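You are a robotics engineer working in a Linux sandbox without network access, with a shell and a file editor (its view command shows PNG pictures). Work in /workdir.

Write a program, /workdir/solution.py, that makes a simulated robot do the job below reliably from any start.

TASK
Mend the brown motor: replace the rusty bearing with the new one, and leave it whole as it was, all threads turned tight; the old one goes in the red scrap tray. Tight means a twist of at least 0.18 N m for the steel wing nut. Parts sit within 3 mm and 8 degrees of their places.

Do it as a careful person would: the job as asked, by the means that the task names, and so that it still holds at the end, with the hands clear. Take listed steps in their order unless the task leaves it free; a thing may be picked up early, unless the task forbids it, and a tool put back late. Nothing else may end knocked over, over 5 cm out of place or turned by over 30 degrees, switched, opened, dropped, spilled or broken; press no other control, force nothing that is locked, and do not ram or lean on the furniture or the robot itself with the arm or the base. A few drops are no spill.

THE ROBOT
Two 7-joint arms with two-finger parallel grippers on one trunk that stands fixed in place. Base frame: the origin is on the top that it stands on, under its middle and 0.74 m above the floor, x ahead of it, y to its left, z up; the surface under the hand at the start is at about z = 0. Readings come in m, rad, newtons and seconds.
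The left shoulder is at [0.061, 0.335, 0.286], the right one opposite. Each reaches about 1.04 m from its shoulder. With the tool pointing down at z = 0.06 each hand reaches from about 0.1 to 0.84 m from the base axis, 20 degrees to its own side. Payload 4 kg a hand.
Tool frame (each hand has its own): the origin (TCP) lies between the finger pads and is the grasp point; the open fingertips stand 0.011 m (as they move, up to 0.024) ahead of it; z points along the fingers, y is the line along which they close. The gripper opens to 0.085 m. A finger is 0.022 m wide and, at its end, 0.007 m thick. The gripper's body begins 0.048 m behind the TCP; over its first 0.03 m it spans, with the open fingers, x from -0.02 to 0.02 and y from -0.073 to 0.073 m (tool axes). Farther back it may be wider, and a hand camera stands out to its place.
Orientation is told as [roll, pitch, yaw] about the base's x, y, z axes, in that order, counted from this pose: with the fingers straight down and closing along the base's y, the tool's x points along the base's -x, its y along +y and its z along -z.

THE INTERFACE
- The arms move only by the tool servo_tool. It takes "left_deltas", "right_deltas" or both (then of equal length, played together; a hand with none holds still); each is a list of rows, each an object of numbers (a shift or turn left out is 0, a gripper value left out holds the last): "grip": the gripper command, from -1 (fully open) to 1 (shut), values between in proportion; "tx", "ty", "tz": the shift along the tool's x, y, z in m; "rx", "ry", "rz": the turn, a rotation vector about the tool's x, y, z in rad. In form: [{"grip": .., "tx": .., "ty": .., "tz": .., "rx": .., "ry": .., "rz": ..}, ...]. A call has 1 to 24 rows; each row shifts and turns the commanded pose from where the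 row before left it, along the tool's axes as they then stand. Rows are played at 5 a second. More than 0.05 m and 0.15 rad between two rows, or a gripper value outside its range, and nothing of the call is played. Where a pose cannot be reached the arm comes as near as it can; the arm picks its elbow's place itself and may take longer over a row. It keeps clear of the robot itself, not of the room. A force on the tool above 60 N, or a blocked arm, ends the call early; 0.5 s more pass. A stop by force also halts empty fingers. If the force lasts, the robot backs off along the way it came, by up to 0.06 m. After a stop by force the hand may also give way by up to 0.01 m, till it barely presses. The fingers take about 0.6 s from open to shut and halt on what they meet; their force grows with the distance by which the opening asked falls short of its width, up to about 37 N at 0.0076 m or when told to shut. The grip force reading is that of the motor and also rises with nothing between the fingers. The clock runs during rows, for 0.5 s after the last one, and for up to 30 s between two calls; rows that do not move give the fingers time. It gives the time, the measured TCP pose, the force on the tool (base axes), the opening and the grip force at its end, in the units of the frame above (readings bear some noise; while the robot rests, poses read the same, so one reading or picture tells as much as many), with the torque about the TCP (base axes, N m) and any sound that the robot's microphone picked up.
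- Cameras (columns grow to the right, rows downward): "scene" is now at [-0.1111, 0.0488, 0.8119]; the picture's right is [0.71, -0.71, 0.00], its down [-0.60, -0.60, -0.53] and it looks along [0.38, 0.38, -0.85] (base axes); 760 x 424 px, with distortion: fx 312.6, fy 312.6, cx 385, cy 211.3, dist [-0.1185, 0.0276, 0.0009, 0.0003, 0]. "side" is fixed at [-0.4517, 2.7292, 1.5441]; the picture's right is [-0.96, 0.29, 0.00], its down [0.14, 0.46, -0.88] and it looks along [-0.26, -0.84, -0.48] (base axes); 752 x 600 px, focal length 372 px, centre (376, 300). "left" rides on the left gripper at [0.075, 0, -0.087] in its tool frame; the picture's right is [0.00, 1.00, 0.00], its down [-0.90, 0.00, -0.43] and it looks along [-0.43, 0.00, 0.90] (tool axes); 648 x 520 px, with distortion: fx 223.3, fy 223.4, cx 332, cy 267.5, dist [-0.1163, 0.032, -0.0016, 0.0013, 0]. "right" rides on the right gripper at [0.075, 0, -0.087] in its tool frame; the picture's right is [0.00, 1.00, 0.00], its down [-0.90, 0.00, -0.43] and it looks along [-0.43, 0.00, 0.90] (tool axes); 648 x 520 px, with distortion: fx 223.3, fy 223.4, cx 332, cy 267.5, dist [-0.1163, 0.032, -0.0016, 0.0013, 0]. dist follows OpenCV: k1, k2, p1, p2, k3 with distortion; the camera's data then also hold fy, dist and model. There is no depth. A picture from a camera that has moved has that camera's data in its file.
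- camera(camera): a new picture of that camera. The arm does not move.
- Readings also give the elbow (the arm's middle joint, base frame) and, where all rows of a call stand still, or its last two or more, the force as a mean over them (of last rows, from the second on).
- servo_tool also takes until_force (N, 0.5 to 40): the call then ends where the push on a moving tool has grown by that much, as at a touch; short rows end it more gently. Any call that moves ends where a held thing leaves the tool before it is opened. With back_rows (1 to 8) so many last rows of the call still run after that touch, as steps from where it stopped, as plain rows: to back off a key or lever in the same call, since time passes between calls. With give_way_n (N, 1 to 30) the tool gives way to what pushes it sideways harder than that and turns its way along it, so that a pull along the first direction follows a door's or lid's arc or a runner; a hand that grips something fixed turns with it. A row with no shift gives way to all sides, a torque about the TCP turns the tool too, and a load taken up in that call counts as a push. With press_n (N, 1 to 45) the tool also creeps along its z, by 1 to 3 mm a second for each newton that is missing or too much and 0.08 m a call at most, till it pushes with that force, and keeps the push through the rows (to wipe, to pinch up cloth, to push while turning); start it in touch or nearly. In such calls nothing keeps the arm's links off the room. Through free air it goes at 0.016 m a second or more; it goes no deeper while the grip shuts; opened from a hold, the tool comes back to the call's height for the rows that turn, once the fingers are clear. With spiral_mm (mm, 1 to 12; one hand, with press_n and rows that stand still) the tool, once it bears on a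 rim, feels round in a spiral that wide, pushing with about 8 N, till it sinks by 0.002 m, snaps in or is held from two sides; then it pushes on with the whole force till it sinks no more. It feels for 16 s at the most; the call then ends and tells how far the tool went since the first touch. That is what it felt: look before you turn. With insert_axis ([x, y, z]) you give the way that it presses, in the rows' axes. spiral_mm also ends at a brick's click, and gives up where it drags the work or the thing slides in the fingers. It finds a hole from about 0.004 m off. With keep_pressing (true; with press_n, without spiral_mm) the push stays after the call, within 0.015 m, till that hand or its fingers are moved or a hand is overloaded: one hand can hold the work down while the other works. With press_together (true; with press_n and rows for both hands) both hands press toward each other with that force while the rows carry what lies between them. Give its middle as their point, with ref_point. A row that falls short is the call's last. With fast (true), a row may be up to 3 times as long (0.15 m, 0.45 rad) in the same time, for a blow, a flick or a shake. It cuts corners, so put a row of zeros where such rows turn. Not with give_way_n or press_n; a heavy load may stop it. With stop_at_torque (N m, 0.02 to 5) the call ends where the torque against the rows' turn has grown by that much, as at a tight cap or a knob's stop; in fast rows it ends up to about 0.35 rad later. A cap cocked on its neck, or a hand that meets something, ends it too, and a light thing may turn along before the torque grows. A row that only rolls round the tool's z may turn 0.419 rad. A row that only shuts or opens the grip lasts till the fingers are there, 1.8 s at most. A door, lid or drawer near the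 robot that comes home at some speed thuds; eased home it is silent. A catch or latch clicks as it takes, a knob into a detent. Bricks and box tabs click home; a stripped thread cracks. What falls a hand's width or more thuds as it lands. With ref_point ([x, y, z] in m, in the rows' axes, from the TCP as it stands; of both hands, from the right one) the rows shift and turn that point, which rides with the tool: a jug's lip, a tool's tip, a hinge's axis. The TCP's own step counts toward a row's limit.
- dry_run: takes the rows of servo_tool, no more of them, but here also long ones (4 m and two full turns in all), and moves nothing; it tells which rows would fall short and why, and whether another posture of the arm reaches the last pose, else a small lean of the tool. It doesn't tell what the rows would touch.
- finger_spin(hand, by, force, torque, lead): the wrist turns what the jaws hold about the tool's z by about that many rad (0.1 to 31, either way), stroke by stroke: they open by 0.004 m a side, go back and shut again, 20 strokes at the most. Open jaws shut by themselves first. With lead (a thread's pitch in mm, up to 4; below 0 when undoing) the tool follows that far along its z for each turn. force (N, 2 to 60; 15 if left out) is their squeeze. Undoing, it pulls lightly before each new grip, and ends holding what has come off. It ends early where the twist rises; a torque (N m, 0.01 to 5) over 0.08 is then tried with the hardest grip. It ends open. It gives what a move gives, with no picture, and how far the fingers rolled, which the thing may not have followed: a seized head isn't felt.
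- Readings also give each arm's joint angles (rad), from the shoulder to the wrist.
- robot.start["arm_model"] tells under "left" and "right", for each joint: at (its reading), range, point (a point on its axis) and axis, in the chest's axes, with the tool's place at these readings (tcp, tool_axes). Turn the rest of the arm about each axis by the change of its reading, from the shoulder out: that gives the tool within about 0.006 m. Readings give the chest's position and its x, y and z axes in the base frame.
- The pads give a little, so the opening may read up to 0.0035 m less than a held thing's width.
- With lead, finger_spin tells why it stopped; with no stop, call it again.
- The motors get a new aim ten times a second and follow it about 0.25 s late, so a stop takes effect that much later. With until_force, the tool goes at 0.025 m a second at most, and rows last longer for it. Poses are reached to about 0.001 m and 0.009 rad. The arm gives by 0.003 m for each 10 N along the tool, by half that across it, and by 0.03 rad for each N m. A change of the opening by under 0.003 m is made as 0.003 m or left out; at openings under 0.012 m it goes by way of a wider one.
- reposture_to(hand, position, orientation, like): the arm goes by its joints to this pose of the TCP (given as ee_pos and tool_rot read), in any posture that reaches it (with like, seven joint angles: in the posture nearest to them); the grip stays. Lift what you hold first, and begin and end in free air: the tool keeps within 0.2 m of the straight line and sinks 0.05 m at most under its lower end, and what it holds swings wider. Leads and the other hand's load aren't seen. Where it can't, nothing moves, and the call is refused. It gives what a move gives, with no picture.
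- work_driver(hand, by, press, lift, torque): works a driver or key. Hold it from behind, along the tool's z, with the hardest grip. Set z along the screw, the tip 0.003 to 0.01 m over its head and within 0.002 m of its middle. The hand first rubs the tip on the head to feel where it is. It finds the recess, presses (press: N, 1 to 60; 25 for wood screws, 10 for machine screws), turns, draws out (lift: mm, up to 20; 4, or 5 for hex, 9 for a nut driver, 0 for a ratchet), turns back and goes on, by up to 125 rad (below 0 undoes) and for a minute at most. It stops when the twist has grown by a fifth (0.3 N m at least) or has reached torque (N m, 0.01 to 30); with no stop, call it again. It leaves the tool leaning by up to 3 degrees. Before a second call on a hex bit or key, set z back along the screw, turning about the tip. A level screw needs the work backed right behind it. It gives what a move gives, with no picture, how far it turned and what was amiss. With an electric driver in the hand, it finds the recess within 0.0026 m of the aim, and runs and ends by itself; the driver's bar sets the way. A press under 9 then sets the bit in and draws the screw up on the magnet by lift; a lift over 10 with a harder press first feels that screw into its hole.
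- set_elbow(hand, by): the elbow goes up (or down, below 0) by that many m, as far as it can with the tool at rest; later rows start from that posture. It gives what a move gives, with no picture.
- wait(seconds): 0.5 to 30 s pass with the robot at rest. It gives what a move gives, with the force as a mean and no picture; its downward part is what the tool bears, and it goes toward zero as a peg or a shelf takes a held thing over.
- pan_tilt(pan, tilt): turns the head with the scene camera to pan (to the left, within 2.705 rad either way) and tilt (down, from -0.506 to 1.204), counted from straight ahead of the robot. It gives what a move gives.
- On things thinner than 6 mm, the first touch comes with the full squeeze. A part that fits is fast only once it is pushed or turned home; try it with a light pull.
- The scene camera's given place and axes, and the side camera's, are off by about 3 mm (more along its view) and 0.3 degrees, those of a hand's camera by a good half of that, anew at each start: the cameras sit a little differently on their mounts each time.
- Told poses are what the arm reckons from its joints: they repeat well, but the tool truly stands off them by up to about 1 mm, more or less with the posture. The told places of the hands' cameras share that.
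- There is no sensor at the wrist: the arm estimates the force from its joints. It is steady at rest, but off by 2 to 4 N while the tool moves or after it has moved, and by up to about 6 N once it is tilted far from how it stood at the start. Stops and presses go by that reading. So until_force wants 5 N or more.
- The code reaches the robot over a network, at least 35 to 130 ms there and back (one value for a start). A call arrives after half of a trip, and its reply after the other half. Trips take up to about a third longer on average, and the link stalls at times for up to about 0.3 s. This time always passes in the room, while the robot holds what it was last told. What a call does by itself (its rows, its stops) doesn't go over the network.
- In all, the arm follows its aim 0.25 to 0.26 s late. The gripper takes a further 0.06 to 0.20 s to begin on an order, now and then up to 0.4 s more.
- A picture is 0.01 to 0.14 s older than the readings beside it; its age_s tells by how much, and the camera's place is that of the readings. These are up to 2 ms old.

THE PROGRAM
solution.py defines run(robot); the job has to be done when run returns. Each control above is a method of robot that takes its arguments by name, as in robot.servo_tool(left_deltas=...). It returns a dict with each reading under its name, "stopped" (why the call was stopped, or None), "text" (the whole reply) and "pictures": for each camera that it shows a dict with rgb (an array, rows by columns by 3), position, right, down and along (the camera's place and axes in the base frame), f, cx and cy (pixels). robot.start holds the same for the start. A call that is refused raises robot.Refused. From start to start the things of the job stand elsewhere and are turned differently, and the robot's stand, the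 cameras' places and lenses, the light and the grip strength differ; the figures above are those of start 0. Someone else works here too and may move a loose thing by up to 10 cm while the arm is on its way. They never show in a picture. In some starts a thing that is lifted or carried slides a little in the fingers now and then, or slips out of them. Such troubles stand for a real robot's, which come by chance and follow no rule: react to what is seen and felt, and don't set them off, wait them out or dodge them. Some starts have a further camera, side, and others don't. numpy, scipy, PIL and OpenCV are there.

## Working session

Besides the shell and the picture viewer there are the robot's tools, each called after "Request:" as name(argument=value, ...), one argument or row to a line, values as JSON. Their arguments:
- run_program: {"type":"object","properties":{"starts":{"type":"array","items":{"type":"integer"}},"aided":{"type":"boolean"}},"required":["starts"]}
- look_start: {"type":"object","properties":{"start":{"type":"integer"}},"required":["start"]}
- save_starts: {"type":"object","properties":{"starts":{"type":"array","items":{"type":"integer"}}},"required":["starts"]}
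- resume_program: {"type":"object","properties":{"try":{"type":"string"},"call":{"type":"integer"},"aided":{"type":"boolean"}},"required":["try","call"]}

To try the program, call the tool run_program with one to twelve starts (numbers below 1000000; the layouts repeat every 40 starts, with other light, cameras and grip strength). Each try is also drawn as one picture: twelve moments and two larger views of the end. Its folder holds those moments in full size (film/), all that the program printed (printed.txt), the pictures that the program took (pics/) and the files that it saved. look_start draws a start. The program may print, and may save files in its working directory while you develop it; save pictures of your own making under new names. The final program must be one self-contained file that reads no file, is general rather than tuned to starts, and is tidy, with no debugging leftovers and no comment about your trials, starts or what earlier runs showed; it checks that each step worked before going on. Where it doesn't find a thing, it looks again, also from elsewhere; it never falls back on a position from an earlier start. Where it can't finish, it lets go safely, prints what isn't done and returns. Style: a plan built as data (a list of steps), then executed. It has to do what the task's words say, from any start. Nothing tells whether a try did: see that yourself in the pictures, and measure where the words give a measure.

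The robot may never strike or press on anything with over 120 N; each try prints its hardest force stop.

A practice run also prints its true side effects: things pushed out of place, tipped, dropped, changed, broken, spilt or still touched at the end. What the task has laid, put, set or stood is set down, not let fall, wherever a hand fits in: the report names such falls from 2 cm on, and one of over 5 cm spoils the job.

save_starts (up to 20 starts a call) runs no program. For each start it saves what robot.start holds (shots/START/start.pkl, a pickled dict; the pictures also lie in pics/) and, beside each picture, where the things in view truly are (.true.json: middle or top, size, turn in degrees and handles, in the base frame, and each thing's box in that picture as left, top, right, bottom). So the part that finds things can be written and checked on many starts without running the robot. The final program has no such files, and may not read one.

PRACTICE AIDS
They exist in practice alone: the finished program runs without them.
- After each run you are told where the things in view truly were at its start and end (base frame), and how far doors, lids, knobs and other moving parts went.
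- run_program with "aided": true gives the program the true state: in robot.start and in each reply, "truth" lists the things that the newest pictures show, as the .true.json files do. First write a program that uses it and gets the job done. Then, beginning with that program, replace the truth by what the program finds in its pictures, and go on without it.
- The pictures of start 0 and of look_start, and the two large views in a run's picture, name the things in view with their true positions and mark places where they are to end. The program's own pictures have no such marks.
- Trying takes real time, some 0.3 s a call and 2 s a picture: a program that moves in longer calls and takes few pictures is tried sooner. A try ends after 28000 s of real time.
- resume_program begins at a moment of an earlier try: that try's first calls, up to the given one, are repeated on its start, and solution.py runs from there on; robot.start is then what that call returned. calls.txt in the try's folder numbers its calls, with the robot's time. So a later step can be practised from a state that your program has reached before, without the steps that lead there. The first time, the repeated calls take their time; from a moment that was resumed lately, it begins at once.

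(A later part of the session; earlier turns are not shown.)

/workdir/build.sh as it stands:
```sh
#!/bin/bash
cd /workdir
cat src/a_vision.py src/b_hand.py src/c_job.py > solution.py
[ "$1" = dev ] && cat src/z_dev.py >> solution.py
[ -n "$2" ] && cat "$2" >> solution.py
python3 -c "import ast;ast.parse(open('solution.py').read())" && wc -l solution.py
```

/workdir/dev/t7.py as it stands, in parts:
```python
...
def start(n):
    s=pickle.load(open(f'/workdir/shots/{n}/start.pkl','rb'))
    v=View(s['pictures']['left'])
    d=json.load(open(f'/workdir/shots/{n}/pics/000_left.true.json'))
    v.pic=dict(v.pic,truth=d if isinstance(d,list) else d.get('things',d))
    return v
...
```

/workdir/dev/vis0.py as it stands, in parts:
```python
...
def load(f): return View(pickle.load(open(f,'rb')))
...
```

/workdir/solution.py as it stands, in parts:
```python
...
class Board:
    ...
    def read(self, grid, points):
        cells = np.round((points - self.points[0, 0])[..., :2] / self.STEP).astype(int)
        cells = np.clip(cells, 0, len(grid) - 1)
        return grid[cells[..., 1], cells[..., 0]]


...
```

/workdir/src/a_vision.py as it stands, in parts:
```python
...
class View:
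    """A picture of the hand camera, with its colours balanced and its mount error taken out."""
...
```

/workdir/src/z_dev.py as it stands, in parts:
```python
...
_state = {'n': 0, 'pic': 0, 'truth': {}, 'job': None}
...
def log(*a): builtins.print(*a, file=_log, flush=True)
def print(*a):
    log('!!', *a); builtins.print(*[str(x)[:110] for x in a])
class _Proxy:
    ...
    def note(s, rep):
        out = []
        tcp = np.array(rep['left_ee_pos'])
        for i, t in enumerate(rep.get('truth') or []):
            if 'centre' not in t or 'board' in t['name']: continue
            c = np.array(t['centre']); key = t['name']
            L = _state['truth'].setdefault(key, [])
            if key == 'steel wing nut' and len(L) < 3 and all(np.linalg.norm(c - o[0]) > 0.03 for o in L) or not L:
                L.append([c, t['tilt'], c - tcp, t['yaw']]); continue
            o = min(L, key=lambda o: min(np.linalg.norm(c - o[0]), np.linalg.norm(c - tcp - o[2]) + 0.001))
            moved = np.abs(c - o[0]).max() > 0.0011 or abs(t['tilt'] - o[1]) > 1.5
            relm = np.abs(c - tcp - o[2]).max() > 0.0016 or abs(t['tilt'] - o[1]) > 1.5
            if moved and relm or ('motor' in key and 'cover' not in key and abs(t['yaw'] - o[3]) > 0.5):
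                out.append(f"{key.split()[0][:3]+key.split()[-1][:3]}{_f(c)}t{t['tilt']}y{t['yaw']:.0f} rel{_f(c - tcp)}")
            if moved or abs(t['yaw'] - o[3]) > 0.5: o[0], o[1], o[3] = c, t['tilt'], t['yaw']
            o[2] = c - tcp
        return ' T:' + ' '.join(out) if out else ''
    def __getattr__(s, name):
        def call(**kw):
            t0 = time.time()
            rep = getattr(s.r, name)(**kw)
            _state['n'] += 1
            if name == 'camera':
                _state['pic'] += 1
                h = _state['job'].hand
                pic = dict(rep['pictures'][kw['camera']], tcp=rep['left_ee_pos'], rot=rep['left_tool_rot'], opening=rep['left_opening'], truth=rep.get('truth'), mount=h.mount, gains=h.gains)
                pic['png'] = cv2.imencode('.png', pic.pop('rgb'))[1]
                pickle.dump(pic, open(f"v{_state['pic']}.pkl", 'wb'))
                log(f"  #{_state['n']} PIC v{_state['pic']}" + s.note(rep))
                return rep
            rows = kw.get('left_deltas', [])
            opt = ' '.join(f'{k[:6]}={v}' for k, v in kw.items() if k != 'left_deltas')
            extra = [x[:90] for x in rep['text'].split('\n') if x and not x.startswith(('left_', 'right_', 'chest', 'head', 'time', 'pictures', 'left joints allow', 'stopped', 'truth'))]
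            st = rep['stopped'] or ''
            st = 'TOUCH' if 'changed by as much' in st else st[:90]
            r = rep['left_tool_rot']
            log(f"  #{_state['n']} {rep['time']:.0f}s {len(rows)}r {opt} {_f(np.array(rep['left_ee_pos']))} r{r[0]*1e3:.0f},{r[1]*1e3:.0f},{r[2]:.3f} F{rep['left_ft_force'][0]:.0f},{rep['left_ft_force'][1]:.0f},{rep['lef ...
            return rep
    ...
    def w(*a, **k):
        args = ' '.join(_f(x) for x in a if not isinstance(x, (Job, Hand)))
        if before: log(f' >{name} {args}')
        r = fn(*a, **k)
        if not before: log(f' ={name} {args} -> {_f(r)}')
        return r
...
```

Request:
run_program(
  starts=[0,2,11,19],
  aided=true,
)

```text
start 0: the program ran to its end; ended at 0 s after 0 calls; force stops 0; side effects: none; picture: runs/011_start0/film.png
truly, at the start (base frame, m): new bearing middle [0.321, 0.605, 0.015], turned 77.0 degrees; motor top cover middle [0.484, 0.555, 0.072], turned -135.0 degrees; cream canopy middle [0.484, 0.555, 0.108], turned -135.0 degrees; steel wing nut middle [0.546, 0.494, 0.06], turned -135.0 degrees; steel wing nut middle [0.507, 0.639, 0.06], turned -135.0 degrees; steel wing nut middle [0.401, 0.533, 0.06], turned -135.0 degrees; red scrap tray top [0.226, 0.417, 0.013], turned -135.0 degrees; blue work t-shirt middle [0.258, 0.078, 0.044], its own corners (two of the hem, then the upper outer ends) [[0.186, 0.139, 0.003], [0.278, 0.084, 0.002], [0.113, 0.047, 0.012], [0.252, 0.168, 0.001]], the middle of its top edge [0.313, -0.021, 0.004], 12% lying open; ceiling fan motor middle [0.484, 0.555, 0.071], turned -135.0 degrees; ceiling fan job board middle [0.495, 0.544, 0.016], turned -135.0 degrees; red scrap tray middle [0.226, 0.417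, 0.02], turned -135.0 degrees; ceiling fan leaflet middle [0.687, 0.331, 0.133], turned -136.0 degrees; bright starting coil middle [0.152, -0.11, 0.034], turned -45.0 degrees; dark running coil middle [0.103, -0.06, 0.034], turned -45.0 degrees
truly, at the end (base frame, m): new bearing middle [0.321, 0.605, 0.015], turned 77.0 degrees; motor top cover middle [0.484, 0.555, 0.072], turned -135.0 degrees; cream canopy middle [0.484, 0.555, 0.108], turned -135.0 degrees; steel wing nut middle [0.546, 0.494, 0.06], turned -135.0 degrees; steel wing nut middle [0.507, 0.639, 0.06], turned -135.0 degrees; steel wing nut middle [0.401, 0.533, 0.06], turned -135.0 degrees; red scrap tray top [0.226, 0.417, 0.013], turned -135.0 degrees; blue work t-shirt middle [0.258, 0.078, 0.044], its own corners (two of the hem, then the upper outer ends) [[0.186, 0.139, 0.003], [0.278, 0.084, 0.002], [0.113, 0.047, 0.012], [0.252, 0.168, 0.001]], the middle of its top edge [0.313, -0.021, 0.004], 12% lying open; ceiling fan motor middle [0.484, 0.555, 0.071], turned -135.0 degrees; ceiling fan job board middle [0.495, 0.544, 0.016], turned -135.0 degrees; red scrap tray middle [0.226, 0.417, 0.02], turned -135.0 degrees; ceiling fan leaflet middle [0.687, 0.331, 0.133], turned -136.0 degrees; bright starting coil middle [0.152, -0.11, 0.034], turned -45.0 degrees; dark running coil middle [0.103, -0.06, 0.034], turned -45.0 degrees
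aceback (most recent call last):
  File "solution.py", line 1225, in run
    try: _run(_Proxy(robot))
              ~~~~~~^^^^^^^
  File "solution.py", line 1155, in __init__
    def __init__(s, r): s.r = r; s.start = r.start; s.Refused = r.Refused; s.note(r.start)
                                                                           ~~~~~~^^^^^^^^^
  File "solution.py", line 1164, in note
    L.append([c, t['tilt'], c - tcp, t['yaw']]); continue
                 ~^^^^^^^^
KeyError: 'tilt'

start 2: the program ran to its end; ended at 0 s after 0 calls; force stops 0; side effects: none; picture: runs/011_start2/film.png
truly, at the start (base frame, m): new bearing middle [0.323, 0.518, 0.019], turned 135.0 degrees; motor top cover middle [0.484, 0.555, 0.072], turned -135.0 degrees; cream canopy middle [0.484, 0.555, 0.108], turned -135.0 degrees; steel wing nut middle [0.546, 0.494, 0.06], turned -135.0 degrees; steel wing nut middle [0.507, 0.639, 0.06], turned -135.0 degrees; steel wing nut middle [0.401, 0.533, 0.06], turned -135.0 degrees; red scrap tray top [0.226, 0.417, 0.013], turned -135.0 degrees; blue work t-shirt middle [0.258, 0.078, 0.044], its own corners (two of the hem, then the upper outer ends) [[0.186, 0.139, 0.003], [0.278, 0.084, 0.002], [0.113, 0.047, 0.012], [0.252, 0.168, 0.001]], the middle of its top edge [0.313, -0.021, 0.004], 12% lying open; ceiling fan motor middle [0.484, 0.555, 0.071], turned -135.0 degrees; ceiling fan job board middle [0.495, 0.544, 0.016], turned -135.0 degrees; red scrap tray middle [0.226, 0.417, 0.02], turned -135.0 degrees; bright starting coil middle [0.152, -0.11, 0.034], turned -45.0 degrees; dark running coil middle [0.103, -0.06, 0.034], turned -45.0 degrees; dark running coil middle [0.117, -0.145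, 0.034], turned -45.0 degrees
truly, at the end (base frame, m): new bearing middle [0.323, 0.518, 0.019], turned 135.0 degrees; motor top cover middle [0.484, 0.555, 0.072], turned -135.0 degrees; cream canopy middle [0.484, 0.555, 0.108], turned -135.0 degrees; steel wing nut middle [0.546, 0.494, 0.06], turned -135.0 degrees; steel wing nut middle [0.507, 0.639, 0.06], turned -135.0 degrees; steel wing nut middle [0.401, 0.533, 0.06], turned -135.0 degrees; red scrap tray top [0.226, 0.417, 0.013], turned -135.0 degrees; blue work t-shirt middle [0.258, 0.078, 0.044], its own corners (two of the hem, then the upper outer ends) [[0.186, 0.139, 0.003], [0.278, 0.084, 0.002], [0.113, 0.047, 0.012], [0.252, 0.168, 0.001]], the middle of its top edge [0.313, -0.021, 0.004], 12% lying open; ceiling fan motor middle [0.484, 0.555, 0.071], turned -135.0 degrees; ceiling fan job board middle [0.495, 0.544, 0.016], turned -135.0 degrees; red scrap tray middle [0.226, 0.417, 0.02], turned -135.0 degrees; bright starting coil middle [0.152, -0.11, 0.034], turned -45.0 degrees; dark running coil middle [0.103, -0.06, 0.034], turned -45.0 degrees; dark running coil middle [0.117, -0.145, 0.034], turned -45.0 degrees
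aceback (most recent call last):
  File "solution.py", line 1225, in run
    try: _run(_Proxy(robot))
              ~~~~~~^^^^^^^
  File "solution.py", line 1155, in __init__
    def __init__(s, r): s.r = r; s.start = r.start; s.Refused = r.Refused; s.note(r.start)
                                                                           ~~~~~~^^^^^^^^^
  File "solution.py", line 1164, in note
    L.append([c, t['tilt'], c - tcp, t['yaw']]); continue
                 ~^^^^^^^^
KeyError: 'tilt'

start 11: the program ran to its end; ended at 0 s after 0 calls; force stops 0; side effects: none; picture: runs/011_start11/film.png
truly, at the start (base frame, m): new bearing middle [0.366, 0.522, 0.015], turned -122.0 degrees; motor top cover middle [0.52, 0.59, 0.072], turned -135.0 degrees; cream canopy middle [0.52, 0.59, 0.108], turned -135.0 degrees; steel wing nut middle [0.581, 0.529, 0.06], turned -135.0 degrees; steel wing nut middle [0.542, 0.674, 0.06], turned -135.0 degrees; steel wing nut middle [0.436, 0.568, 0.06], turned -135.0 degrees; red scrap tray top [0.262, 0.452, 0.013], turned -135.0 degrees; blue work t-shirt middle [0.293, 0.114, 0.044], its own corners (two of the hem, then the upper outer ends) [[0.222, 0.174, 0.003], [0.313, 0.119, 0.002], [0.148, 0.083, 0.012], [0.287, 0.204, 0.001]], the middle of its top edge [0.348, 0.014, 0.004], 12% lying open; ceiling fan motor middle [0.52, 0.59, 0.071], turned -135.0 degrees; bright starting coil middle [0.187, -0.074, 0.034], turned -45.0 degrees; red scrap tray middle [0.262, 0.452, 0.02], turned -135.0 degrees; dark running coil middle [0.138, -0.025, 0.034], turned -45.0 degrees; ceiling fan job board middle [0.53, 0.58, 0.016], turned -135.0 degrees; dark running coil middle [0.152, -0.11, 0.034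], turned -45.0 degrees; bright starting coil middle [0.103, -0.06, 0.034], turned -45.0 degrees; bright starting coil middle [0.117, -0.145, 0.034], turned -45.0 degrees
truly, at the end (base frame, m): new bearing middle [0.366, 0.522, 0.015], turned -122.0 degrees; motor top cover middle [0.52, 0.59, 0.072], turned -135.0 degrees; cream canopy middle [0.52, 0.59, 0.108], turned -135.0 degrees; steel wing nut middle [0.581, 0.529, 0.06], turned -135.0 degrees; steel wing nut middle [0.542, 0.674, 0.06], turned -135.0 degrees; steel wing nut middle [0.436, 0.568, 0.06], turned -135.0 degrees; red scrap tray top [0.262, 0.452, 0.013], turned -135.0 degrees; blue work t-shirt middle [0.293, 0.114, 0.044], its own corners (two of the hem, then the upper outer ends) [[0.222, 0.174, 0.003], [0.313, 0.119, 0.002], [0.148, 0.083, 0.012], [0.287, 0.204, 0.001]], the middle of its top edge [0.348, 0.014, 0.004], 12% lying open; ceiling fan motor middle [0.52, 0.59, 0.071], turned -135.0 degrees; bright starting coil middle [0.187, -0.074, 0.034], turned -45.0 degrees; red scrap tray middle [0.262, 0.452, 0.02], turned -135.0 degrees; dark running coil middle [0.138, -0.025, 0.034], turned -45.0 degrees; ceiling fan job board middle [0.53, 0.58, 0.016], turned -135.0 degrees; dark running coil middle [0.152, -0.11, 0.034], turned -45.0 degrees; bright starting coil middle [0.103, -0.06, 0.034], turned -45.0 degrees; bright starting coil middle [0.117, -0.145, 0.034], turned -45.0 degrees
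aceback (most recent call last):
  File "solution.py", line 1225, in run
    try: _run(_Proxy(robot))
              ~~~~~~^^^^^^^
  File "solution.py", line 1155, in __init__
    def __init__(s, r): s.r = r; s.start = r.start; s.Refused = r.Refused; s.note(r.start)
                                                                           ~~~~~~^^^^^^^^^
  File "solution.py", line 1164, in note
    L.append([c, t['tilt'], c - tcp, t['yaw']]); continue
                 ~^^^^^^^^
KeyError: 'tilt'

start 19: the program ran to its end; ended at 0 s after 0 calls; force stops 0; side effects: none; picture: runs/011_start19/film.png
truly, at the start (base frame, m): new bearing middle [0.374, 0.675, 0.012], turned 29.0 degrees; motor top cover middle [0.484, 0.555, 0.072], turned -135.0 degrees; cream canopy middle [0.484, 0.555, 0.108], turned -135.0 degrees; steel wing nut middle [0.546, 0.494, 0.06], turned -135.0 degrees; steel wing nut middle [0.507, 0.639, 0.06], turned -135.0 degrees; steel wing nut middle [0.401, 0.533, 0.06], turned -135.0 degrees; red scrap tray top [0.238, 0.424, 0.013], turned -154.0 degrees; blue work t-shirt middle [0.258, 0.078, 0.044], its own corners (two of the hem, then the upper outer ends) [[0.186, 0.139, 0.003], [0.278, 0.084, 0.002], [0.113, 0.047, 0.012], [0.252, 0.168, 0.001]], the middle of its top edge [0.313, -0.021, 0.004], 12% lying open; ceiling fan motor middle [0.484, 0.555, 0.071], turned -135.0 degrees; red scrap tray middle [0.238, 0.424, 0.02], turned -154.0 degrees; bright starting coil middle [0.152, -0.11, 0.034], turned -45.0 degrees; dark running coil middle [0.103, -0.06, 0.034], turned -45.0 degrees; ceiling fan job board middle [0.495, 0.544, 0.016], turned -135.0 degrees; dark running coil middle [0.117, -0.145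, 0.034], turned -45.0 degrees
truly, at the end (base frame, m): new bearing middle [0.374, 0.675, 0.012], turned 29.0 degrees; motor top cover middle [0.484, 0.555, 0.072], turned -135.0 degrees; cream canopy middle [0.484, 0.555, 0.108], turned -135.0 degrees; steel wing nut middle [0.546, 0.494, 0.06], turned -135.0 degrees; steel wing nut middle [0.507, 0.639, 0.06], turned -135.0 degrees; steel wing nut middle [0.401, 0.533, 0.06], turned -135.0 degrees; red scrap tray top [0.238, 0.424, 0.013], turned -154.0 degrees; blue work t-shirt middle [0.258, 0.078, 0.044], its own corners (two of the hem, then the upper outer ends) [[0.186, 0.139, 0.003], [0.278, 0.084, 0.002], [0.113, 0.047, 0.012], [0.252, 0.168, 0.001]], the middle of its top edge [0.313, -0.021, 0.004], 12% lying open; ceiling fan motor middle [0.484, 0.555, 0.071], turned -135.0 degrees; red scrap tray middle [0.238, 0.424, 0.02], turned -154.0 degrees; bright starting coil middle [0.152, -0.11, 0.034], turned -45.0 degrees; dark running coil middle [0.103, -0.06, 0.034], turned -45.0 degrees; ceiling fan job board middle [0.495, 0.544, 0.016], turned -135.0 degrees; dark running coil middle [0.117, -0.145, 0.034], turned -45.0 degrees
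aceback (most recent call last):
  File "solution.py", line 1225, in run
    try: _run(_Proxy(robot))
              ~~~~~~^^^^^^^
  File "solution.py", line 1155, in __init__
    def __init__(s, r): s.r = r; s.start = r.start; s.Refused = r.Refused; s.note(r.start)
                                                                           ~~~~~~^^^^^^^^^
  File "solution.py", line 1164, in note
    L.append([c, t['tilt'], c - tcp, t['yaw']]); continue
                 ~^^^^^^^^
KeyError: 'tilt'
```

```bash
cd /workdir && python3 - <<'E'
import pickle
p=pickle.load(open('runs/010_start2/b0.pkl','rb'))
for t in p['truth']: print({k:v for k,v in t.items() if k not in('box',)})
s=pickle.load(open('shots/0/start.pkl','rb'))
print([k for k in s]); print(s['arm_model']['left'])
E
```

```text
{'name': 'new bearing', 'centre': [0.323, 0.518, 0.019], 'size': [0.035, 0.033, 0.011], 'yaw': 135.0, 'tilt': 17, 'foot_top_z': [0.008, 0.03]}
{'name': 'motor top cover', 'centre': [0.484, 0.555, 0.072], 'size': [0.192, 0.192, 0.048], 'yaw': -135.0, 'tilt': 0, 'foot_top_z': [0.048, 0.096]}
{'name': 'cream canopy', 'centre': [0.363, 0.266, 0.021], 'size': [0.055, 0.052, 0.024], 'yaw': -135.0, 'tilt': 0, 'foot_top_z': [0.009, 0.033]}
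{'name': 'steel wing nut', 'centre': [0.546, 0.494, 0.06], 'size': [0.029, 0.013, 0.018], 'yaw': -135.0, 'tilt': 0, 'foot_top_z': [0.051, 0.069]}
{'name': 'steel wing nut', 'centre': [0.401, 0.533, 0.06], 'size': [0.029, 0.013, 0.018], 'yaw': -135.0, 'tilt': 0, 'foot_top_z': [0.051, 0.069]}
{'name': 'rusty bearing', 'centre': [0.484, 0.555, 0.074], 'size': [0.035, 0.033, 0.011], 'yaw': -135.0, 'tilt': 0, 'foot_top_z': [0.068, 0.079]}
{'name': 'red scrap tray', 'top': [0.226, 0.417, 0.013], 'size': [0.1, 0.1], 'yaw': -135.0}
{'name': 'red scrap tray', 'centre': [0.226, 0.417, 0.02], 'size': [0.11, 0.11, 0.022], 'yaw': -135.0, 'tilt': 0, 'foot_top_z': [0.009, 0.031]}
{'name': 'ceiling fan motor', 'centre': [0.484, 0.555, 0.071], 'size': [0.192, 0.192, 0.118], 'yaw': -135.0, 'tilt': 0, 'foot_top_z': [0.012, 0.13]}
{'name': 'ceiling fan job board', 'centre': [0.495, 0.544, 0.016], 'size': [0.7, 0.34, 0.031], 'yaw': -135.0, 'tilt': 0, 'foot_top_z': [0.0, 0.031]}
{'name': 'blue work t-shirt', 'centre': [0.258, 0.078, 0.044], 'corners': [[0.245, 0.192, 0.003], [0.109, 0.023, 0.007], [0.284, -0.049, 0.01], [0.356, 0.087, 0.061]], 'top_z': 0.145, 'own_corners': [[0.186, 0.139, 0.003], [0.278, 0.084, 0.002], [0.113, 0.047, 0.012], [0.252, 0.168, 0.001]], 'lies_open': 0.12, 'neck': [0.313, -0.021, 0.004]}
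{'name': 'bright starting coil', 'centre': [0.152, -0.11, 0.034], 'size': [0.016, 0.026, 0.044], 'yaw': -45.0, 'tilt': 0, 'foot_top_z': [0.012, 0.056]}
{'name': 'dark running coil', 'centre': [0.103, -0.06, 0.034], 'size': [0.016, 0.026, 0.044], 'yaw': -45.0, 'tilt': 0, 'foot_top_z': [0.012, 0.056]}
{'name': 'dark running coil', 'centre': [0.117, -0.145, 0.034], 'size': [0.016, 0.026, 0.044], 'yaw': -45.0, 'tilt': 0, 'foot_top_z': [0.012, 0.056]}
['stopped', 'text', 'time', 'left_ee_pos', 'left_tool_rot', 'left_ft_force', 'left_moment', 'left_opening', 'left_finger_force', 'left_joint angles', 'left_elbow', 'right_ee_pos', 'right_tool_rot', 'right_ft_force', 'right_moment', 'right_opening', 'right_finger_force', 'right_joint angles', 'right_elbow', 'chest position', 'chest axes', 'head pan, tilt', 'pictures', 'arm_model']
{'at': [0.28187, 0.17087, 0.85905, 1.56207, -0.1295, 1.46782, -2.55848], 'range': [[-3.05433, 3.05433], [-2.19911, 2.19911], [-3.05433, 3.05433], [0.03491, 2.53073], [-3.05433, 3.05433], [-2.04204, 2.04204], [-3.05433, 3.05433]], 'point': [[0.06, 0.33, -0.1283], [0.0615, 0.3352, 0.0], [0.0976, 0.3313, 0.2074], [0.1354, 0.3161, 0.4138], [0.3119, 0.4249, 0.3917], [0.3999, 0.4828, 0.3808], [0.4, 0.4828, 0.2133]], 'axis': [[0.0, 0.0, -1.0], [0.2781, 0.9606, 0.0], [0.1634, -0.0473, 0.9854], [-0.5351, 0.8349, 0.1288], [0.8303, 0.5479, -0.1025], [-0.5507, 0.8347, 0.0004], [0.0, 0.0005, -1.0]], 'slides': [False, False, False, False, False, False, False], 'tcp': [0.4, 0.4828, 0.0713], 'tool_axes': [[-1.0, -0.0001, 0.0], [-0.0001, 1.0, 0.0005], [0.0, 0.0005, -1.0]]}
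```

```bash
cd /workdir && sed -i "s/if 'centre' not in t or 'board' in t\['name'\]: continue/if 'centre' not in t or 'tilt' not in t or 'board' in t['name'] or 'coil' in t['name']: continue/" src/z_dev.py && ./build.sh dev && cat > dev/mock.py <<'E'
# crude kinematic mock that replays the start picture: only to catch python errors early
import pickle,os,numpy as np
from scipy.spatial.transform import Rotation as R
os.makedirs('/tmp/mock',exist_ok=True); os.chdir('/tmp/mock')
ns={}; exec(open('/workdir/solution.py').read(),ns)
class Rb:
    class Refused(Exception): pass
    def __init__(s):
        s.start=pickle.load(open('/workdir/shots/2/start.pkl','rb')); s.r=dict(s.start)
        s.start['truth']=pickle.load(open('/workdir/runs/010_start2/b0.pkl','rb'))['truth']
        s.p=np.array(s.r['left_ee_pos']); s.A=np.diag([-1.,1,-1]); s.j=list(s.r['left_joint angles'])
        s.pics=[pickle.load(open(f'/workdir/runs/010_start2/{n}.pkl','rb')) for n in ['over','over','m0','m1','m2','m3','m0','over','over']]; s.k=0
    def out(s,**k):
        return dict(s.r,left_ee_pos=list(s.p),left_tool_rot=list(R.from_matrix(s.A@np.diag([-1.,1,-1])).as_euler('xyz')),stopped=None,text='',**{'left_joint angles':list(s.j)},**k)
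    def servo_tool(s,left_deltas,**k):
        assert 1<=len(left_deltas)<=24
        for r in left_deltas:
            t=np.array([r.get(x,0) for x in('tx','ty','tz')]);w=np.array([r.get(x,0) for x in('rx','ry','rz')])
            assert np.linalg.norm(t)<=.05 and (np.linalg.norm(w)<=.15 or abs(w[2])<=.419)
            s.p=s.p+s.A@t; s.A=s.A@R.from_rotvec(w).as_matrix(); s.j[6]+=w[2]
        return s.out()
    def wait(s,seconds): return s.out()
    def camera(s,camera):
        s.k+=1
        if s.k>14: raise SystemExit
        return dict(s.out(),pictures={'left':dict(s.pics[min(s.k-1,len(s.pics)-1)])})
ns['run'](Rb())
E
python3 dev/mock.py; cut -c1-220 /tmp/mock/log.txt | tail -60
```

```text
1228 solution.py
  #1 0s 8r  [388.5 492.0 369.7] r0,0,-2.594 F0,0,0 M0.00 o85.2  
  #2 0s 4r  [388.5 492.0 369.7] r0,0,-2.594 F0,0,0 M0.00 o85.2  
  #3 PIC v1
 =best_match (v1) . 0.0171 [465.3 537.8 48.0] 0.3500 0.0020 -> P([483.3 555.8 48.0] t0.0@0 s0.68)
 =fit_edges (v1) . P([483.3 555.8 48.0] t0.0@0 s0.68) 3 -> P([484.0 555.5 46.3] t0.0@0 s0.98)
  #4 0s 5r  [419.9 516.5 300.0] r0,0,-2.594 F0,0,0 M0.00 o85.2  
  #5 PIC v2
  #6 0s 7r  [419.9 516.5 300.0] r0,0,1.339 F0,0,0 M0.00 o85.2  
  #7 0s 9r  [484.0 555.5 175.0] r0,0,1.339 F0,0,0 M0.00 o85.2  
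  #8 PIC v3
  #9 0s 5r  [484.0 555.5 175.0] r0,0,2.889 F0,0,0 M0.00 o85.2  
  #10 0s 4r  [484.0 555.5 175.0] r0,0,2.889 F0,0,0 M0.00 o85.2  
  #11 PIC v4
  #12 0s 5r  [484.0 555.5 175.0] r0,0,-1.794 F0,0,0 M0.00 o85.2  
  #13 0s 4r  [484.0 555.5 175.0] r0,0,-1.794 F0,0,0 M0.00 o85.2  
  #14 PIC v5
  #15 0s 5r  [484.0 555.5 175.0] r0,0,-0.244 F0,0,0 M0.00 o85.2  
  #16 0s 4r  [484.0 555.5 175.0] r0,0,-0.244 F0,0,0 M0.00 o85.2  
  #17 PIC v6
  #18 0s 7r  [484.0 555.5 175.0] r0,0,-2.594 F0,0,0 M0.00 o85.2  
  #19 0s 6r  [419.9 516.5 175.0] r0,0,-2.594 F0,0,0 M0.00 o85.2  
  #20 PIC v7
 =best_match (v2) . 0.0171 [484.0 555.5 48.0] 0.0200 0.0010 -> P([484.0 555.5 48.0] t0.0@0 s0.70)
 =fit_edges (v2) . P([484.0 555.5 48.0] t0.0@0 s0.70) 3 -> P([484.0 555.5 46.3] t0.0@0 s0.97)
 =best_match (v3) . 0.0171 [484.0 555.5 48.0] 0.0200 0.0010 -> P([484.0 554.5 48.0] t0.0@0 s0.68)
 =fit_edges (v3) . P([484.0 554.5 48.0] t0.0@0 s0.68) 3 -> P([484.0 554.3 47.0] t0.0@0 s0.73)
 =best_match (v4) . 0.0171 [484.0 555.5 48.0] 0.0200 0.0010 -> P([485.0 554.5 48.0] t0.0@0 s0.64)
 =fit_edges (v4) . P([485.0 554.5 48.0] t0.0@0 s0.64) 3 -> P([484.6 554.5 47.1] t0.0@0 s0.71)
 =best_match (v5) . 0.0171 [484.0 555.5 48.0] 0.0200 0.0010 -> P([483.0 555.5 48.0] t0.0@0 s0.66)
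 =fit_edges (v5) . P([483.0 555.5 48.0] t0.0@0 s0.66) 3 -> P([483.0 555.2 46.4] t0.0@0 s0.71)
 =best_match (v6) . 0.0171 [484.0 555.5 48.0] 0.0200 0.0010 -> P([484.0 555.5 48.0] t0.0@0 s0.65)
 =fit_edges (v6) . P([484.0 555.5 48.0] t0.0@0 s0.65) 3 -> P([483.8 555.1 46.8] t0.0@0 s0.72)
 =best_match (v7) . 0.0171 [484.0 555.5 48.0] 0.0200 0.0010 -> P([484.0 554.5 48.0] t0.0@0 s0.68)
 =fit_edges (v7) . P([484.0 554.5 48.0] t0.0@0 s0.68) 3 -> P([484.0 554.3 47.0] t0.0@0 s0.73)
 =fit_mount (v2 v3 v4 v5 v6 v7) [484.0 555.5 48.0] [0. 0. 0. 0. 0. 0.] -> ([ 7.11211479e-05  1.11701939e-03 -7.59196961e-04  6.42291057e-04
  9.64830801e-04  4.43027960e-04] [483.9 554.8 0.0] 0.1366)
 =threefold_angle v7 . [483.9 554.8 61.0] -> (1.3100 0.5526)
  #21 0s 8r  [316.2 393.0 270.0] r0,0,-2.594 F0,0,0 M0.00 o85.2  
  #22 PIC v8
  #23 0s 13r  [544.5 617.2 270.0] r0,0,-2.594 F0,0,0 M0.00 o85.2  
  #24 PIC v9
STEP take the canopy off at call 24 cpu 5
 >locate canopy
  #25 0s 8r  [419.8 515.8 175.0] r0,0,-2.594 F0,0,0 M0.00 o85.2  
  #26 PIC v10
 =best_match (v10) . 0.0240 [464.9 537.3 388.5] 0.1200 0.0010 (0.0090 0.0484 0.0648 0.0960) -> P([492.9 579.3 64.8] t0.0@0 s0.29)
  #27 0s 4r  [428.8 540.2 175.0] r0,0,-2.594 F0,0,0 M0.00 o85.2  
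  #28 PIC v11
  #29 0s 5r  [488.6 576.7 175.0] r0,0,-2.594 F0,0,0 M0.00 o85.2  
  #30 PIC v12
 =best_match (v11 v12) . 0.0240 [492.9 579.3 64.8] 0.0250 0.0010 . -> P([491.9 577.3 73.0] t0.0@0 s0.30)
 =best_match (v11 v12) . 0.0240 [491.9 577.3 73.0] 0.0040 0.0004 [70.0 73.0 76.0] ([0.0 0.0 1000.0]) -> P([491.5 577.7 73.0] t0.0@0 s0.30)
 =best_match (v11 v12) . 0.0240 [491.5 577.7 73.0] 0.0040 0.0004 . ([0.0 0.0 1000.0]) -> P([491.5 577.7 73.0] t0.0@0 s0.30)
 =fit_edges (v11 v12) . P([491.5 577.7 73.0] t0.0@0 s0.30) 5 -> P([489.2 583.3 74.0] t17.2@-65 s0.24)
  #31 0s 11r  [316.2 393.0 270.0] r0,0,-2.594 F0,0,0 M0.00 o85.2  
  #32 PIC v13
 =best_match (v13) . 0.0240 [464.9 537.3 388.5] 0.2200 0.0010 (0.0090 0.0484 0.0648 0.0960) -> P([492.9 579.3 64.8] t0.0@0 s0.29)
  #33 0s 9r  [428.8 540.2 175.0] r0,0,-2.594 F0,0,0 M0.00 o85.2  
  #34 PIC v14
  #35 0s 6r  [488.6 576.7 175.0] r0,0,-2.594 F0,0,0 M0.00 o85.2  
```

Request:
run_program(
  starts=[0,2,11],
  aided=true,
)

```text
start 0: the program ran to its end; ended at 4 s after 3 calls; force stops 0; side effects: none; picture: runs/012_start0/film.png
truly, at the start (base frame, m): new bearing middle [0.321, 0.605, 0.015], turned 77.0 degrees; motor top cover middle [0.484, 0.555, 0.072], turned -135.0 degrees; cream canopy middle [0.484, 0.555, 0.108], turned -135.0 degrees; steel wing nut middle [0.546, 0.494, 0.06], turned -135.0 degrees; steel wing nut middle [0.507, 0.639, 0.06], turned -135.0 degrees; steel wing nut middle [0.401, 0.533, 0.06], turned -135.0 degrees; red scrap tray top [0.226, 0.417, 0.013], turned -135.0 degrees; blue work t-shirt middle [0.258, 0.078, 0.044], its own corners (two of the hem, then the upper outer ends) [[0.186, 0.139, 0.003], [0.278, 0.084, 0.002], [0.113, 0.047, 0.012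], [0.252, 0.168, 0.001]], the middle of its top edge [0.313, -0.021, 0.004], 12% lying open; ceiling fan motor middle [0.484, 0.555, 0.071], turned -135.0 degrees; ceiling fan job board middle [0.495, 0.544, 0.016], turned -135.0 degrees; red scrap tray middle [0.226, 0.417, 0.02], turned -135.0 degrees; ceiling fan leaflet middle [0.687, 0.331, 0.133], turned -136.0 degrees; bright starting coil middle [0.152, -0.11, 0.034], turned -45.0 degrees; dark running coil middle [0.103, -0.06, 0.034], turned -45.0 degrees
truly, at the end (base frame, m): new bearing middle [0.321, 0.605, 0.015], turned 77.0 degrees; motor top cover middle [0.484, 0.555, 0.072], turned -135.0 degrees; cream canopy middle [0.484, 0.555, 0.108], turned -135.0 degrees; steel wing nut middle [0.546, 0.494, 0.06], turned -135.0 degrees; steel wing nut middle [0.507, 0.639, 0.06], turned -135.0 degrees; steel wing nut middle [0.401, 0.533, 0.06], turned -135.0 degrees; red scrap tray top [0.226, 0.417, 0.013], turned -135.0 degrees; blue work t-shirt middle [0.258, 0.078, 0.044], its own corners (two of the hem, then the upper outer ends) [[0.186, 0.139, 0.003], [0.278, 0.084, 0.002], [0.113, 0.047, 0.012], [0.252, 0.168, 0.001]], the middle of its top edge [0.313, -0.021, 0.004], 12% lying open; ceiling fan motor middle [0.484, 0.555, 0.071], turned -135.0 degrees; ceiling fan job board middle [0.495, 0.544, 0.016], turned -135.0 degrees; red scrap tray middle [0.226, 0.417, 0.02], turned -135.0 degrees; ceiling fan leaflet middle [0.687, 0.331, 0.133], turned -136.0 degrees; bright starting coil middle [0.152, -0.11, 0.034], turned -45.0 degrees; dark running coil middle [0.103, -0.06, 0.034], turned -45.0 degrees
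line 810, in survey
    view = hand.view()
  File "solution.py", line 516, in view
    self.reading = self.robot.camera(camera="left")
                   ~~~~~~~~~~~~~~~~~^^^^^^^^^^^^^^^
  File "solution.py", line 1181, in call
    pic = dict(rep['pictures'][kw['camera']], tcp=rep['left_ee_pos'], rot=rep['left_tool_rot'], opening=rep['left_opening'], truth=rep.get('truth'), mount=h.mount, gains=h.gains)
                                                  ~~~^^^^^^^^^^^^^^^
KeyError: 'left_ee_pos'

start 2: the program ran to its end; ended at 5 s after 3 calls; force stops 0; side effects: none; picture: runs/012_start2/film.png
truly, at the start (base frame, m): new bearing middle [0.323, 0.518, 0.019], turned 135.0 degrees; motor top cover middle [0.484, 0.555, 0.072], turned -135.0 degrees; cream canopy middle [0.484, 0.555, 0.108], turned -135.0 degrees; steel wing nut middle [0.546, 0.494, 0.06], turned -135.0 degrees; steel wing nut middle [0.507, 0.639, 0.06], turned -135.0 degrees; steel wing nut middle [0.401, 0.533, 0.06], turned -135.0 degrees; red scrap tray top [0.226, 0.417, 0.013], turned -135.0 degrees; blue work t-shirt middle [0.258, 0.078, 0.044], its own corners (two of the hem, then the upper outer ends) [[0.186, 0.139, 0.003], [0.278, 0.084, 0.002], [0.113, 0.047, 0.012], [0.252, 0.168, 0.001]], the middle of its top edge [0.313, -0.021, 0.004], 12% lying open; ceiling fan motor middle [0.484, 0.555, 0.071], turned -135.0 degrees; ceiling fan job board middle [0.495, 0.544, 0.016], turned -135.0 degrees; red scrap tray middle [0.226, 0.417, 0.02], turned -135.0 degrees; bright starting coil middle [0.152, -0.11, 0.034], turned -45.0 degrees; dark running coil middle [0.103, -0.06, 0.034], turned -45.0 degrees; dark running coil middle [0.117, -0.145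, 0.034], turned -45.0 degrees
truly, at the end (base frame, m): new bearing middle [0.323, 0.518, 0.019], turned 135.0 degrees; motor top cover middle [0.484, 0.555, 0.072], turned -135.0 degrees; cream canopy middle [0.484, 0.555, 0.108], turned -135.0 degrees; steel wing nut middle [0.546, 0.494, 0.06], turned -135.0 degrees; steel wing nut middle [0.507, 0.639, 0.06], turned -135.0 degrees; steel wing nut middle [0.401, 0.533, 0.06], turned -135.0 degrees; red scrap tray top [0.226, 0.417, 0.013], turned -135.0 degrees; blue work t-shirt middle [0.258, 0.078, 0.044], its own corners (two of the hem, then the upper outer ends) [[0.186, 0.139, 0.003], [0.278, 0.084, 0.002], [0.113, 0.047, 0.012], [0.252, 0.168, 0.001]], the middle of its top edge [0.313, -0.021, 0.004], 12% lying open; ceiling fan motor middle [0.484, 0.555, 0.071], turned -135.0 degrees; ceiling fan job board middle [0.495, 0.544, 0.016], turned -135.0 degrees; red scrap tray middle [0.226, 0.417, 0.02], turned -135.0 degrees; bright starting coil middle [0.152, -0.11, 0.034], turned -45.0 degrees; dark running coil middle [0.103, -0.06, 0.034], turned -45.0 degrees; dark running coil middle [0.117, -0.145, 0.034], turned -45.0 degrees
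line 810, in survey
    view = hand.view()
  File "solution.py", line 516, in view
    self.reading = self.robot.camera(camera="left")
                   ~~~~~~~~~~~~~~~~~^^^^^^^^^^^^^^^
  File "solution.py", line 1181, in call
    pic = dict(rep['pictures'][kw['camera']], tcp=rep['left_ee_pos'], rot=rep['left_tool_rot'], opening=rep['left_opening'], truth=rep.get('truth'), mount=h.mount, gains=h.gains)
                                                  ~~~^^^^^^^^^^^^^^^
KeyError: 'left_ee_pos'

start 11: the program ran to its end; ended at 4 s after 3 calls; force stops 0; side effects: none; picture: runs/012_start11/film.png
truly, at the start (base frame, m): new bearing middle [0.366, 0.522, 0.015], turned -122.0 degrees; motor top cover middle [0.52, 0.59, 0.072], turned -135.0 degrees; cream canopy middle [0.52, 0.59, 0.108], turned -135.0 degrees; steel wing nut middle [0.581, 0.529, 0.06], turned -135.0 degrees; steel wing nut middle [0.542, 0.674, 0.06], turned -135.0 degrees; steel wing nut middle [0.436, 0.568, 0.06], turned -135.0 degrees; red scrap tray top [0.262, 0.452, 0.013], turned -135.0 degrees; blue work t-shirt middle [0.293, 0.114, 0.044], its own corners (two of the hem, then the upper outer ends) [[0.222, 0.174, 0.003], [0.313, 0.119, 0.002], [0.148, 0.083, 0.012], [0.287, 0.204, 0.001]], the middle of its top edge [0.348, 0.014, 0.004], 12% lying open; ceiling fan motor middle [0.52, 0.59, 0.071], turned -135.0 degrees; bright starting coil middle [0.187, -0.074, 0.034], turned -45.0 degrees; red scrap tray middle [0.262, 0.452, 0.02], turned -135.0 degrees; dark running coil middle [0.138, -0.025, 0.034], turned -45.0 degrees; ceiling fan job board middle [0.53, 0.58, 0.016], turned -135.0 degrees; dark running coil middle [0.152, -0.11, 0.034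], turned -45.0 degrees; bright starting coil middle [0.103, -0.06, 0.034], turned -45.0 degrees; bright starting coil middle [0.117, -0.145, 0.034], turned -45.0 degrees
truly, at the end (base frame, m): new bearing middle [0.366, 0.522, 0.015], turned -122.0 degrees; motor top cover middle [0.52, 0.59, 0.072], turned -135.0 degrees; cream canopy middle [0.52, 0.59, 0.108], turned -135.0 degrees; steel wing nut middle [0.581, 0.529, 0.06], turned -135.0 degrees; steel wing nut middle [0.542, 0.674, 0.06], turned -135.0 degrees; steel wing nut middle [0.436, 0.568, 0.06], turned -135.0 degrees; red scrap tray top [0.262, 0.452, 0.013], turned -135.0 degrees; blue work t-shirt middle [0.293, 0.114, 0.044], its own corners (two of the hem, then the upper outer ends) [[0.222, 0.174, 0.003], [0.313, 0.119, 0.002], [0.148, 0.083, 0.012], [0.287, 0.204, 0.001]], the middle of its top edge [0.348, 0.014, 0.004], 12% lying open; ceiling fan motor middle [0.52, 0.59, 0.071], turned -135.0 degrees; bright starting coil middle [0.187, -0.074, 0.034], turned -45.0 degrees; red scrap tray middle [0.262, 0.452, 0.02], turned -135.0 degrees; dark running coil middle [0.138, -0.025, 0.034], turned -45.0 degrees; ceiling fan job board middle [0.53, 0.58, 0.016], turned -135.0 degrees; dark running coil middle [0.152, -0.11, 0.034], turned -45.0 degrees; bright starting coil middle [0.103, -0.06, 0.034], turned -45.0 degrees; bright starting coil middle [0.117, -0.145, 0.034], turned -45.0 degrees
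line 810, in survey
    view = hand.view()
  File "solution.py", line 516, in view
    self.reading = self.robot.camera(camera="left")
                   ~~~~~~~~~~~~~~~~~^^^^^^^^^^^^^^^
  File "solution.py", line 1181, in call
    pic = dict(rep['pictures'][kw['camera']], tcp=rep['left_ee_pos'], rot=rep['left_tool_rot'], opening=rep['left_opening'], truth=rep.get('truth'), mount=h.mount, gains=h.gains)
                                                  ~~~^^^^^^^^^^^^^^^
KeyError: 'left_ee_pos'
```

```bash
cd /workdir && python3 - <<'E'
import re
s=open('src/b_hand.py').read()
s=s.replace('''        self.reading = self.robot.camera(camera="left")
        return View(self.reading["pictures"]["left"], self.mount, self.gains)''','''        return View(self.robot.camera(camera="left")["pictures"]["left"], self.mount, self.gains)''')
open('src/b_hand.py','w').write(s)
s=open('src/z_dev.py').read()
s=s.replace("""                h = _state['job'].hand
""","""                h = _state['job'].hand
                rep = {**h.reading, **rep}
""")
s=s.replace("            _state['n'] += 1\n","            _state['n'] += 1\n            if _state['n'] < 4: log(list(rep))\n")
open('src/z_dev.py','w').write(s)
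E
grep -n "wait" runs/0*/calls.txt | head -3; ./build.sh dev
```

```text
1229 solution.py
```

Request:
run_program(
  starts=[0],
  aided=true,
)

```text
start 0: the program ran to its end; ended at 214 s after 118 calls; force stops 0; side effects: none; picture: runs/013_start0/film.png
truly, at the start (base frame, m): new bearing middle [0.321, 0.605, 0.015], turned 77.0 degrees; motor top cover middle [0.484, 0.555, 0.072], turned -135.0 degrees; cream canopy middle [0.484, 0.555, 0.108], turned -135.0 degrees; steel wing nut middle [0.546, 0.494, 0.06], turned -135.0 degrees; steel wing nut middle [0.507, 0.639, 0.06], turned -135.0 degrees; steel wing nut middle [0.401, 0.533, 0.06], turned -135.0 degrees; red scrap tray top [0.226, 0.417, 0.013], turned -135.0 degrees; blue work t-shirt middle [0.258, 0.078, 0.044], its own corners (two of the hem, then the upper outer ends) [[0.186, 0.139, 0.003], [0.278, 0.084, 0.002], [0.113, 0.047, 0.012], [0.252, 0.168, 0.001]], the middle of its top edge [0.313, -0.021, 0.004], 12% lying open; ceiling fan motor middle [0.484, 0.555, 0.071], turned -135.0 degrees; ceiling fan job board middle [0.495, 0.544, 0.016], turned -135.0 degrees; red scrap tray middle [0.226, 0.417, 0.02], turned -135.0 degrees; ceiling fan leaflet middle [0.687, 0.331, 0.133], turned -136.0 degrees; bright starting coil middle [0.152, -0.11, 0.034], turned -45.0 degrees; dark running coil middle [0.103, -0.06, 0.034], turned -45.0 degrees
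truly, at the end (base frame, m): new bearing middle [0.321, 0.605, 0.015], turned 77.0 degrees; motor top cover middle [0.484, 0.555, 0.072], turned -135.0 degrees; cream canopy middle [0.657, 0.599, 0.021], turned -135.0 degrees; steel wing nut middle [0.546, 0.494, 0.06], turned -135.0 degrees; steel wing nut middle [0.532, 0.713, 0.018], turned 167.0 degrees; steel wing nut middle [0.401, 0.532, 0.06], turned -135.0 degrees; rusty bearing middle [0.484, 0.555, 0.074], turned -135.0 degrees; red scrap tray top [0.226, 0.417, 0.013], turned -135.0 degrees; ceiling fan motor middle [0.484, 0.555, 0.071], turned -135.0 degrees; red scrap tray middle [0.226, 0.417, 0.02], turned -135.0 degrees; ceiling fan job board middle [0.495, 0.544, 0.016], turned -135.0 degrees; blue work t-shirt middle [0.258, 0.078, 0.044], its own corners (two of the hem, then the upper outer ends) [[0.186, 0.139, 0.003], [0.278, 0.084, 0.002], [0.113, 0.047, 0.012], [0.252, 0.168, 0.001]], the middle of its top edge [0.313, -0.021, 0.004], 12% lying open; bright starting coil middle [0.152, -0.11, 0.034], turned -45.0 degrees; dark running coil middle [0.103, -0.06, 0.034], turned -45.0 degrees; ceiling fan leaflet middle [0.687, 0.331, 0.133], turned -136.0 degrees
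take the second wing nut off: the motor is not to be seen where it was
take the second wing nut off: the motor is not to be seen where it was
take the second wing nut off: the motor is not to be seen where it was
take the second wing nut off: the motor is not to be seen where it was
take the second wing nut off: the motor is not to be seen where it was
Not done: take the second wing nut off; take the third wing nut off; look for room for the cover; take the cov
```

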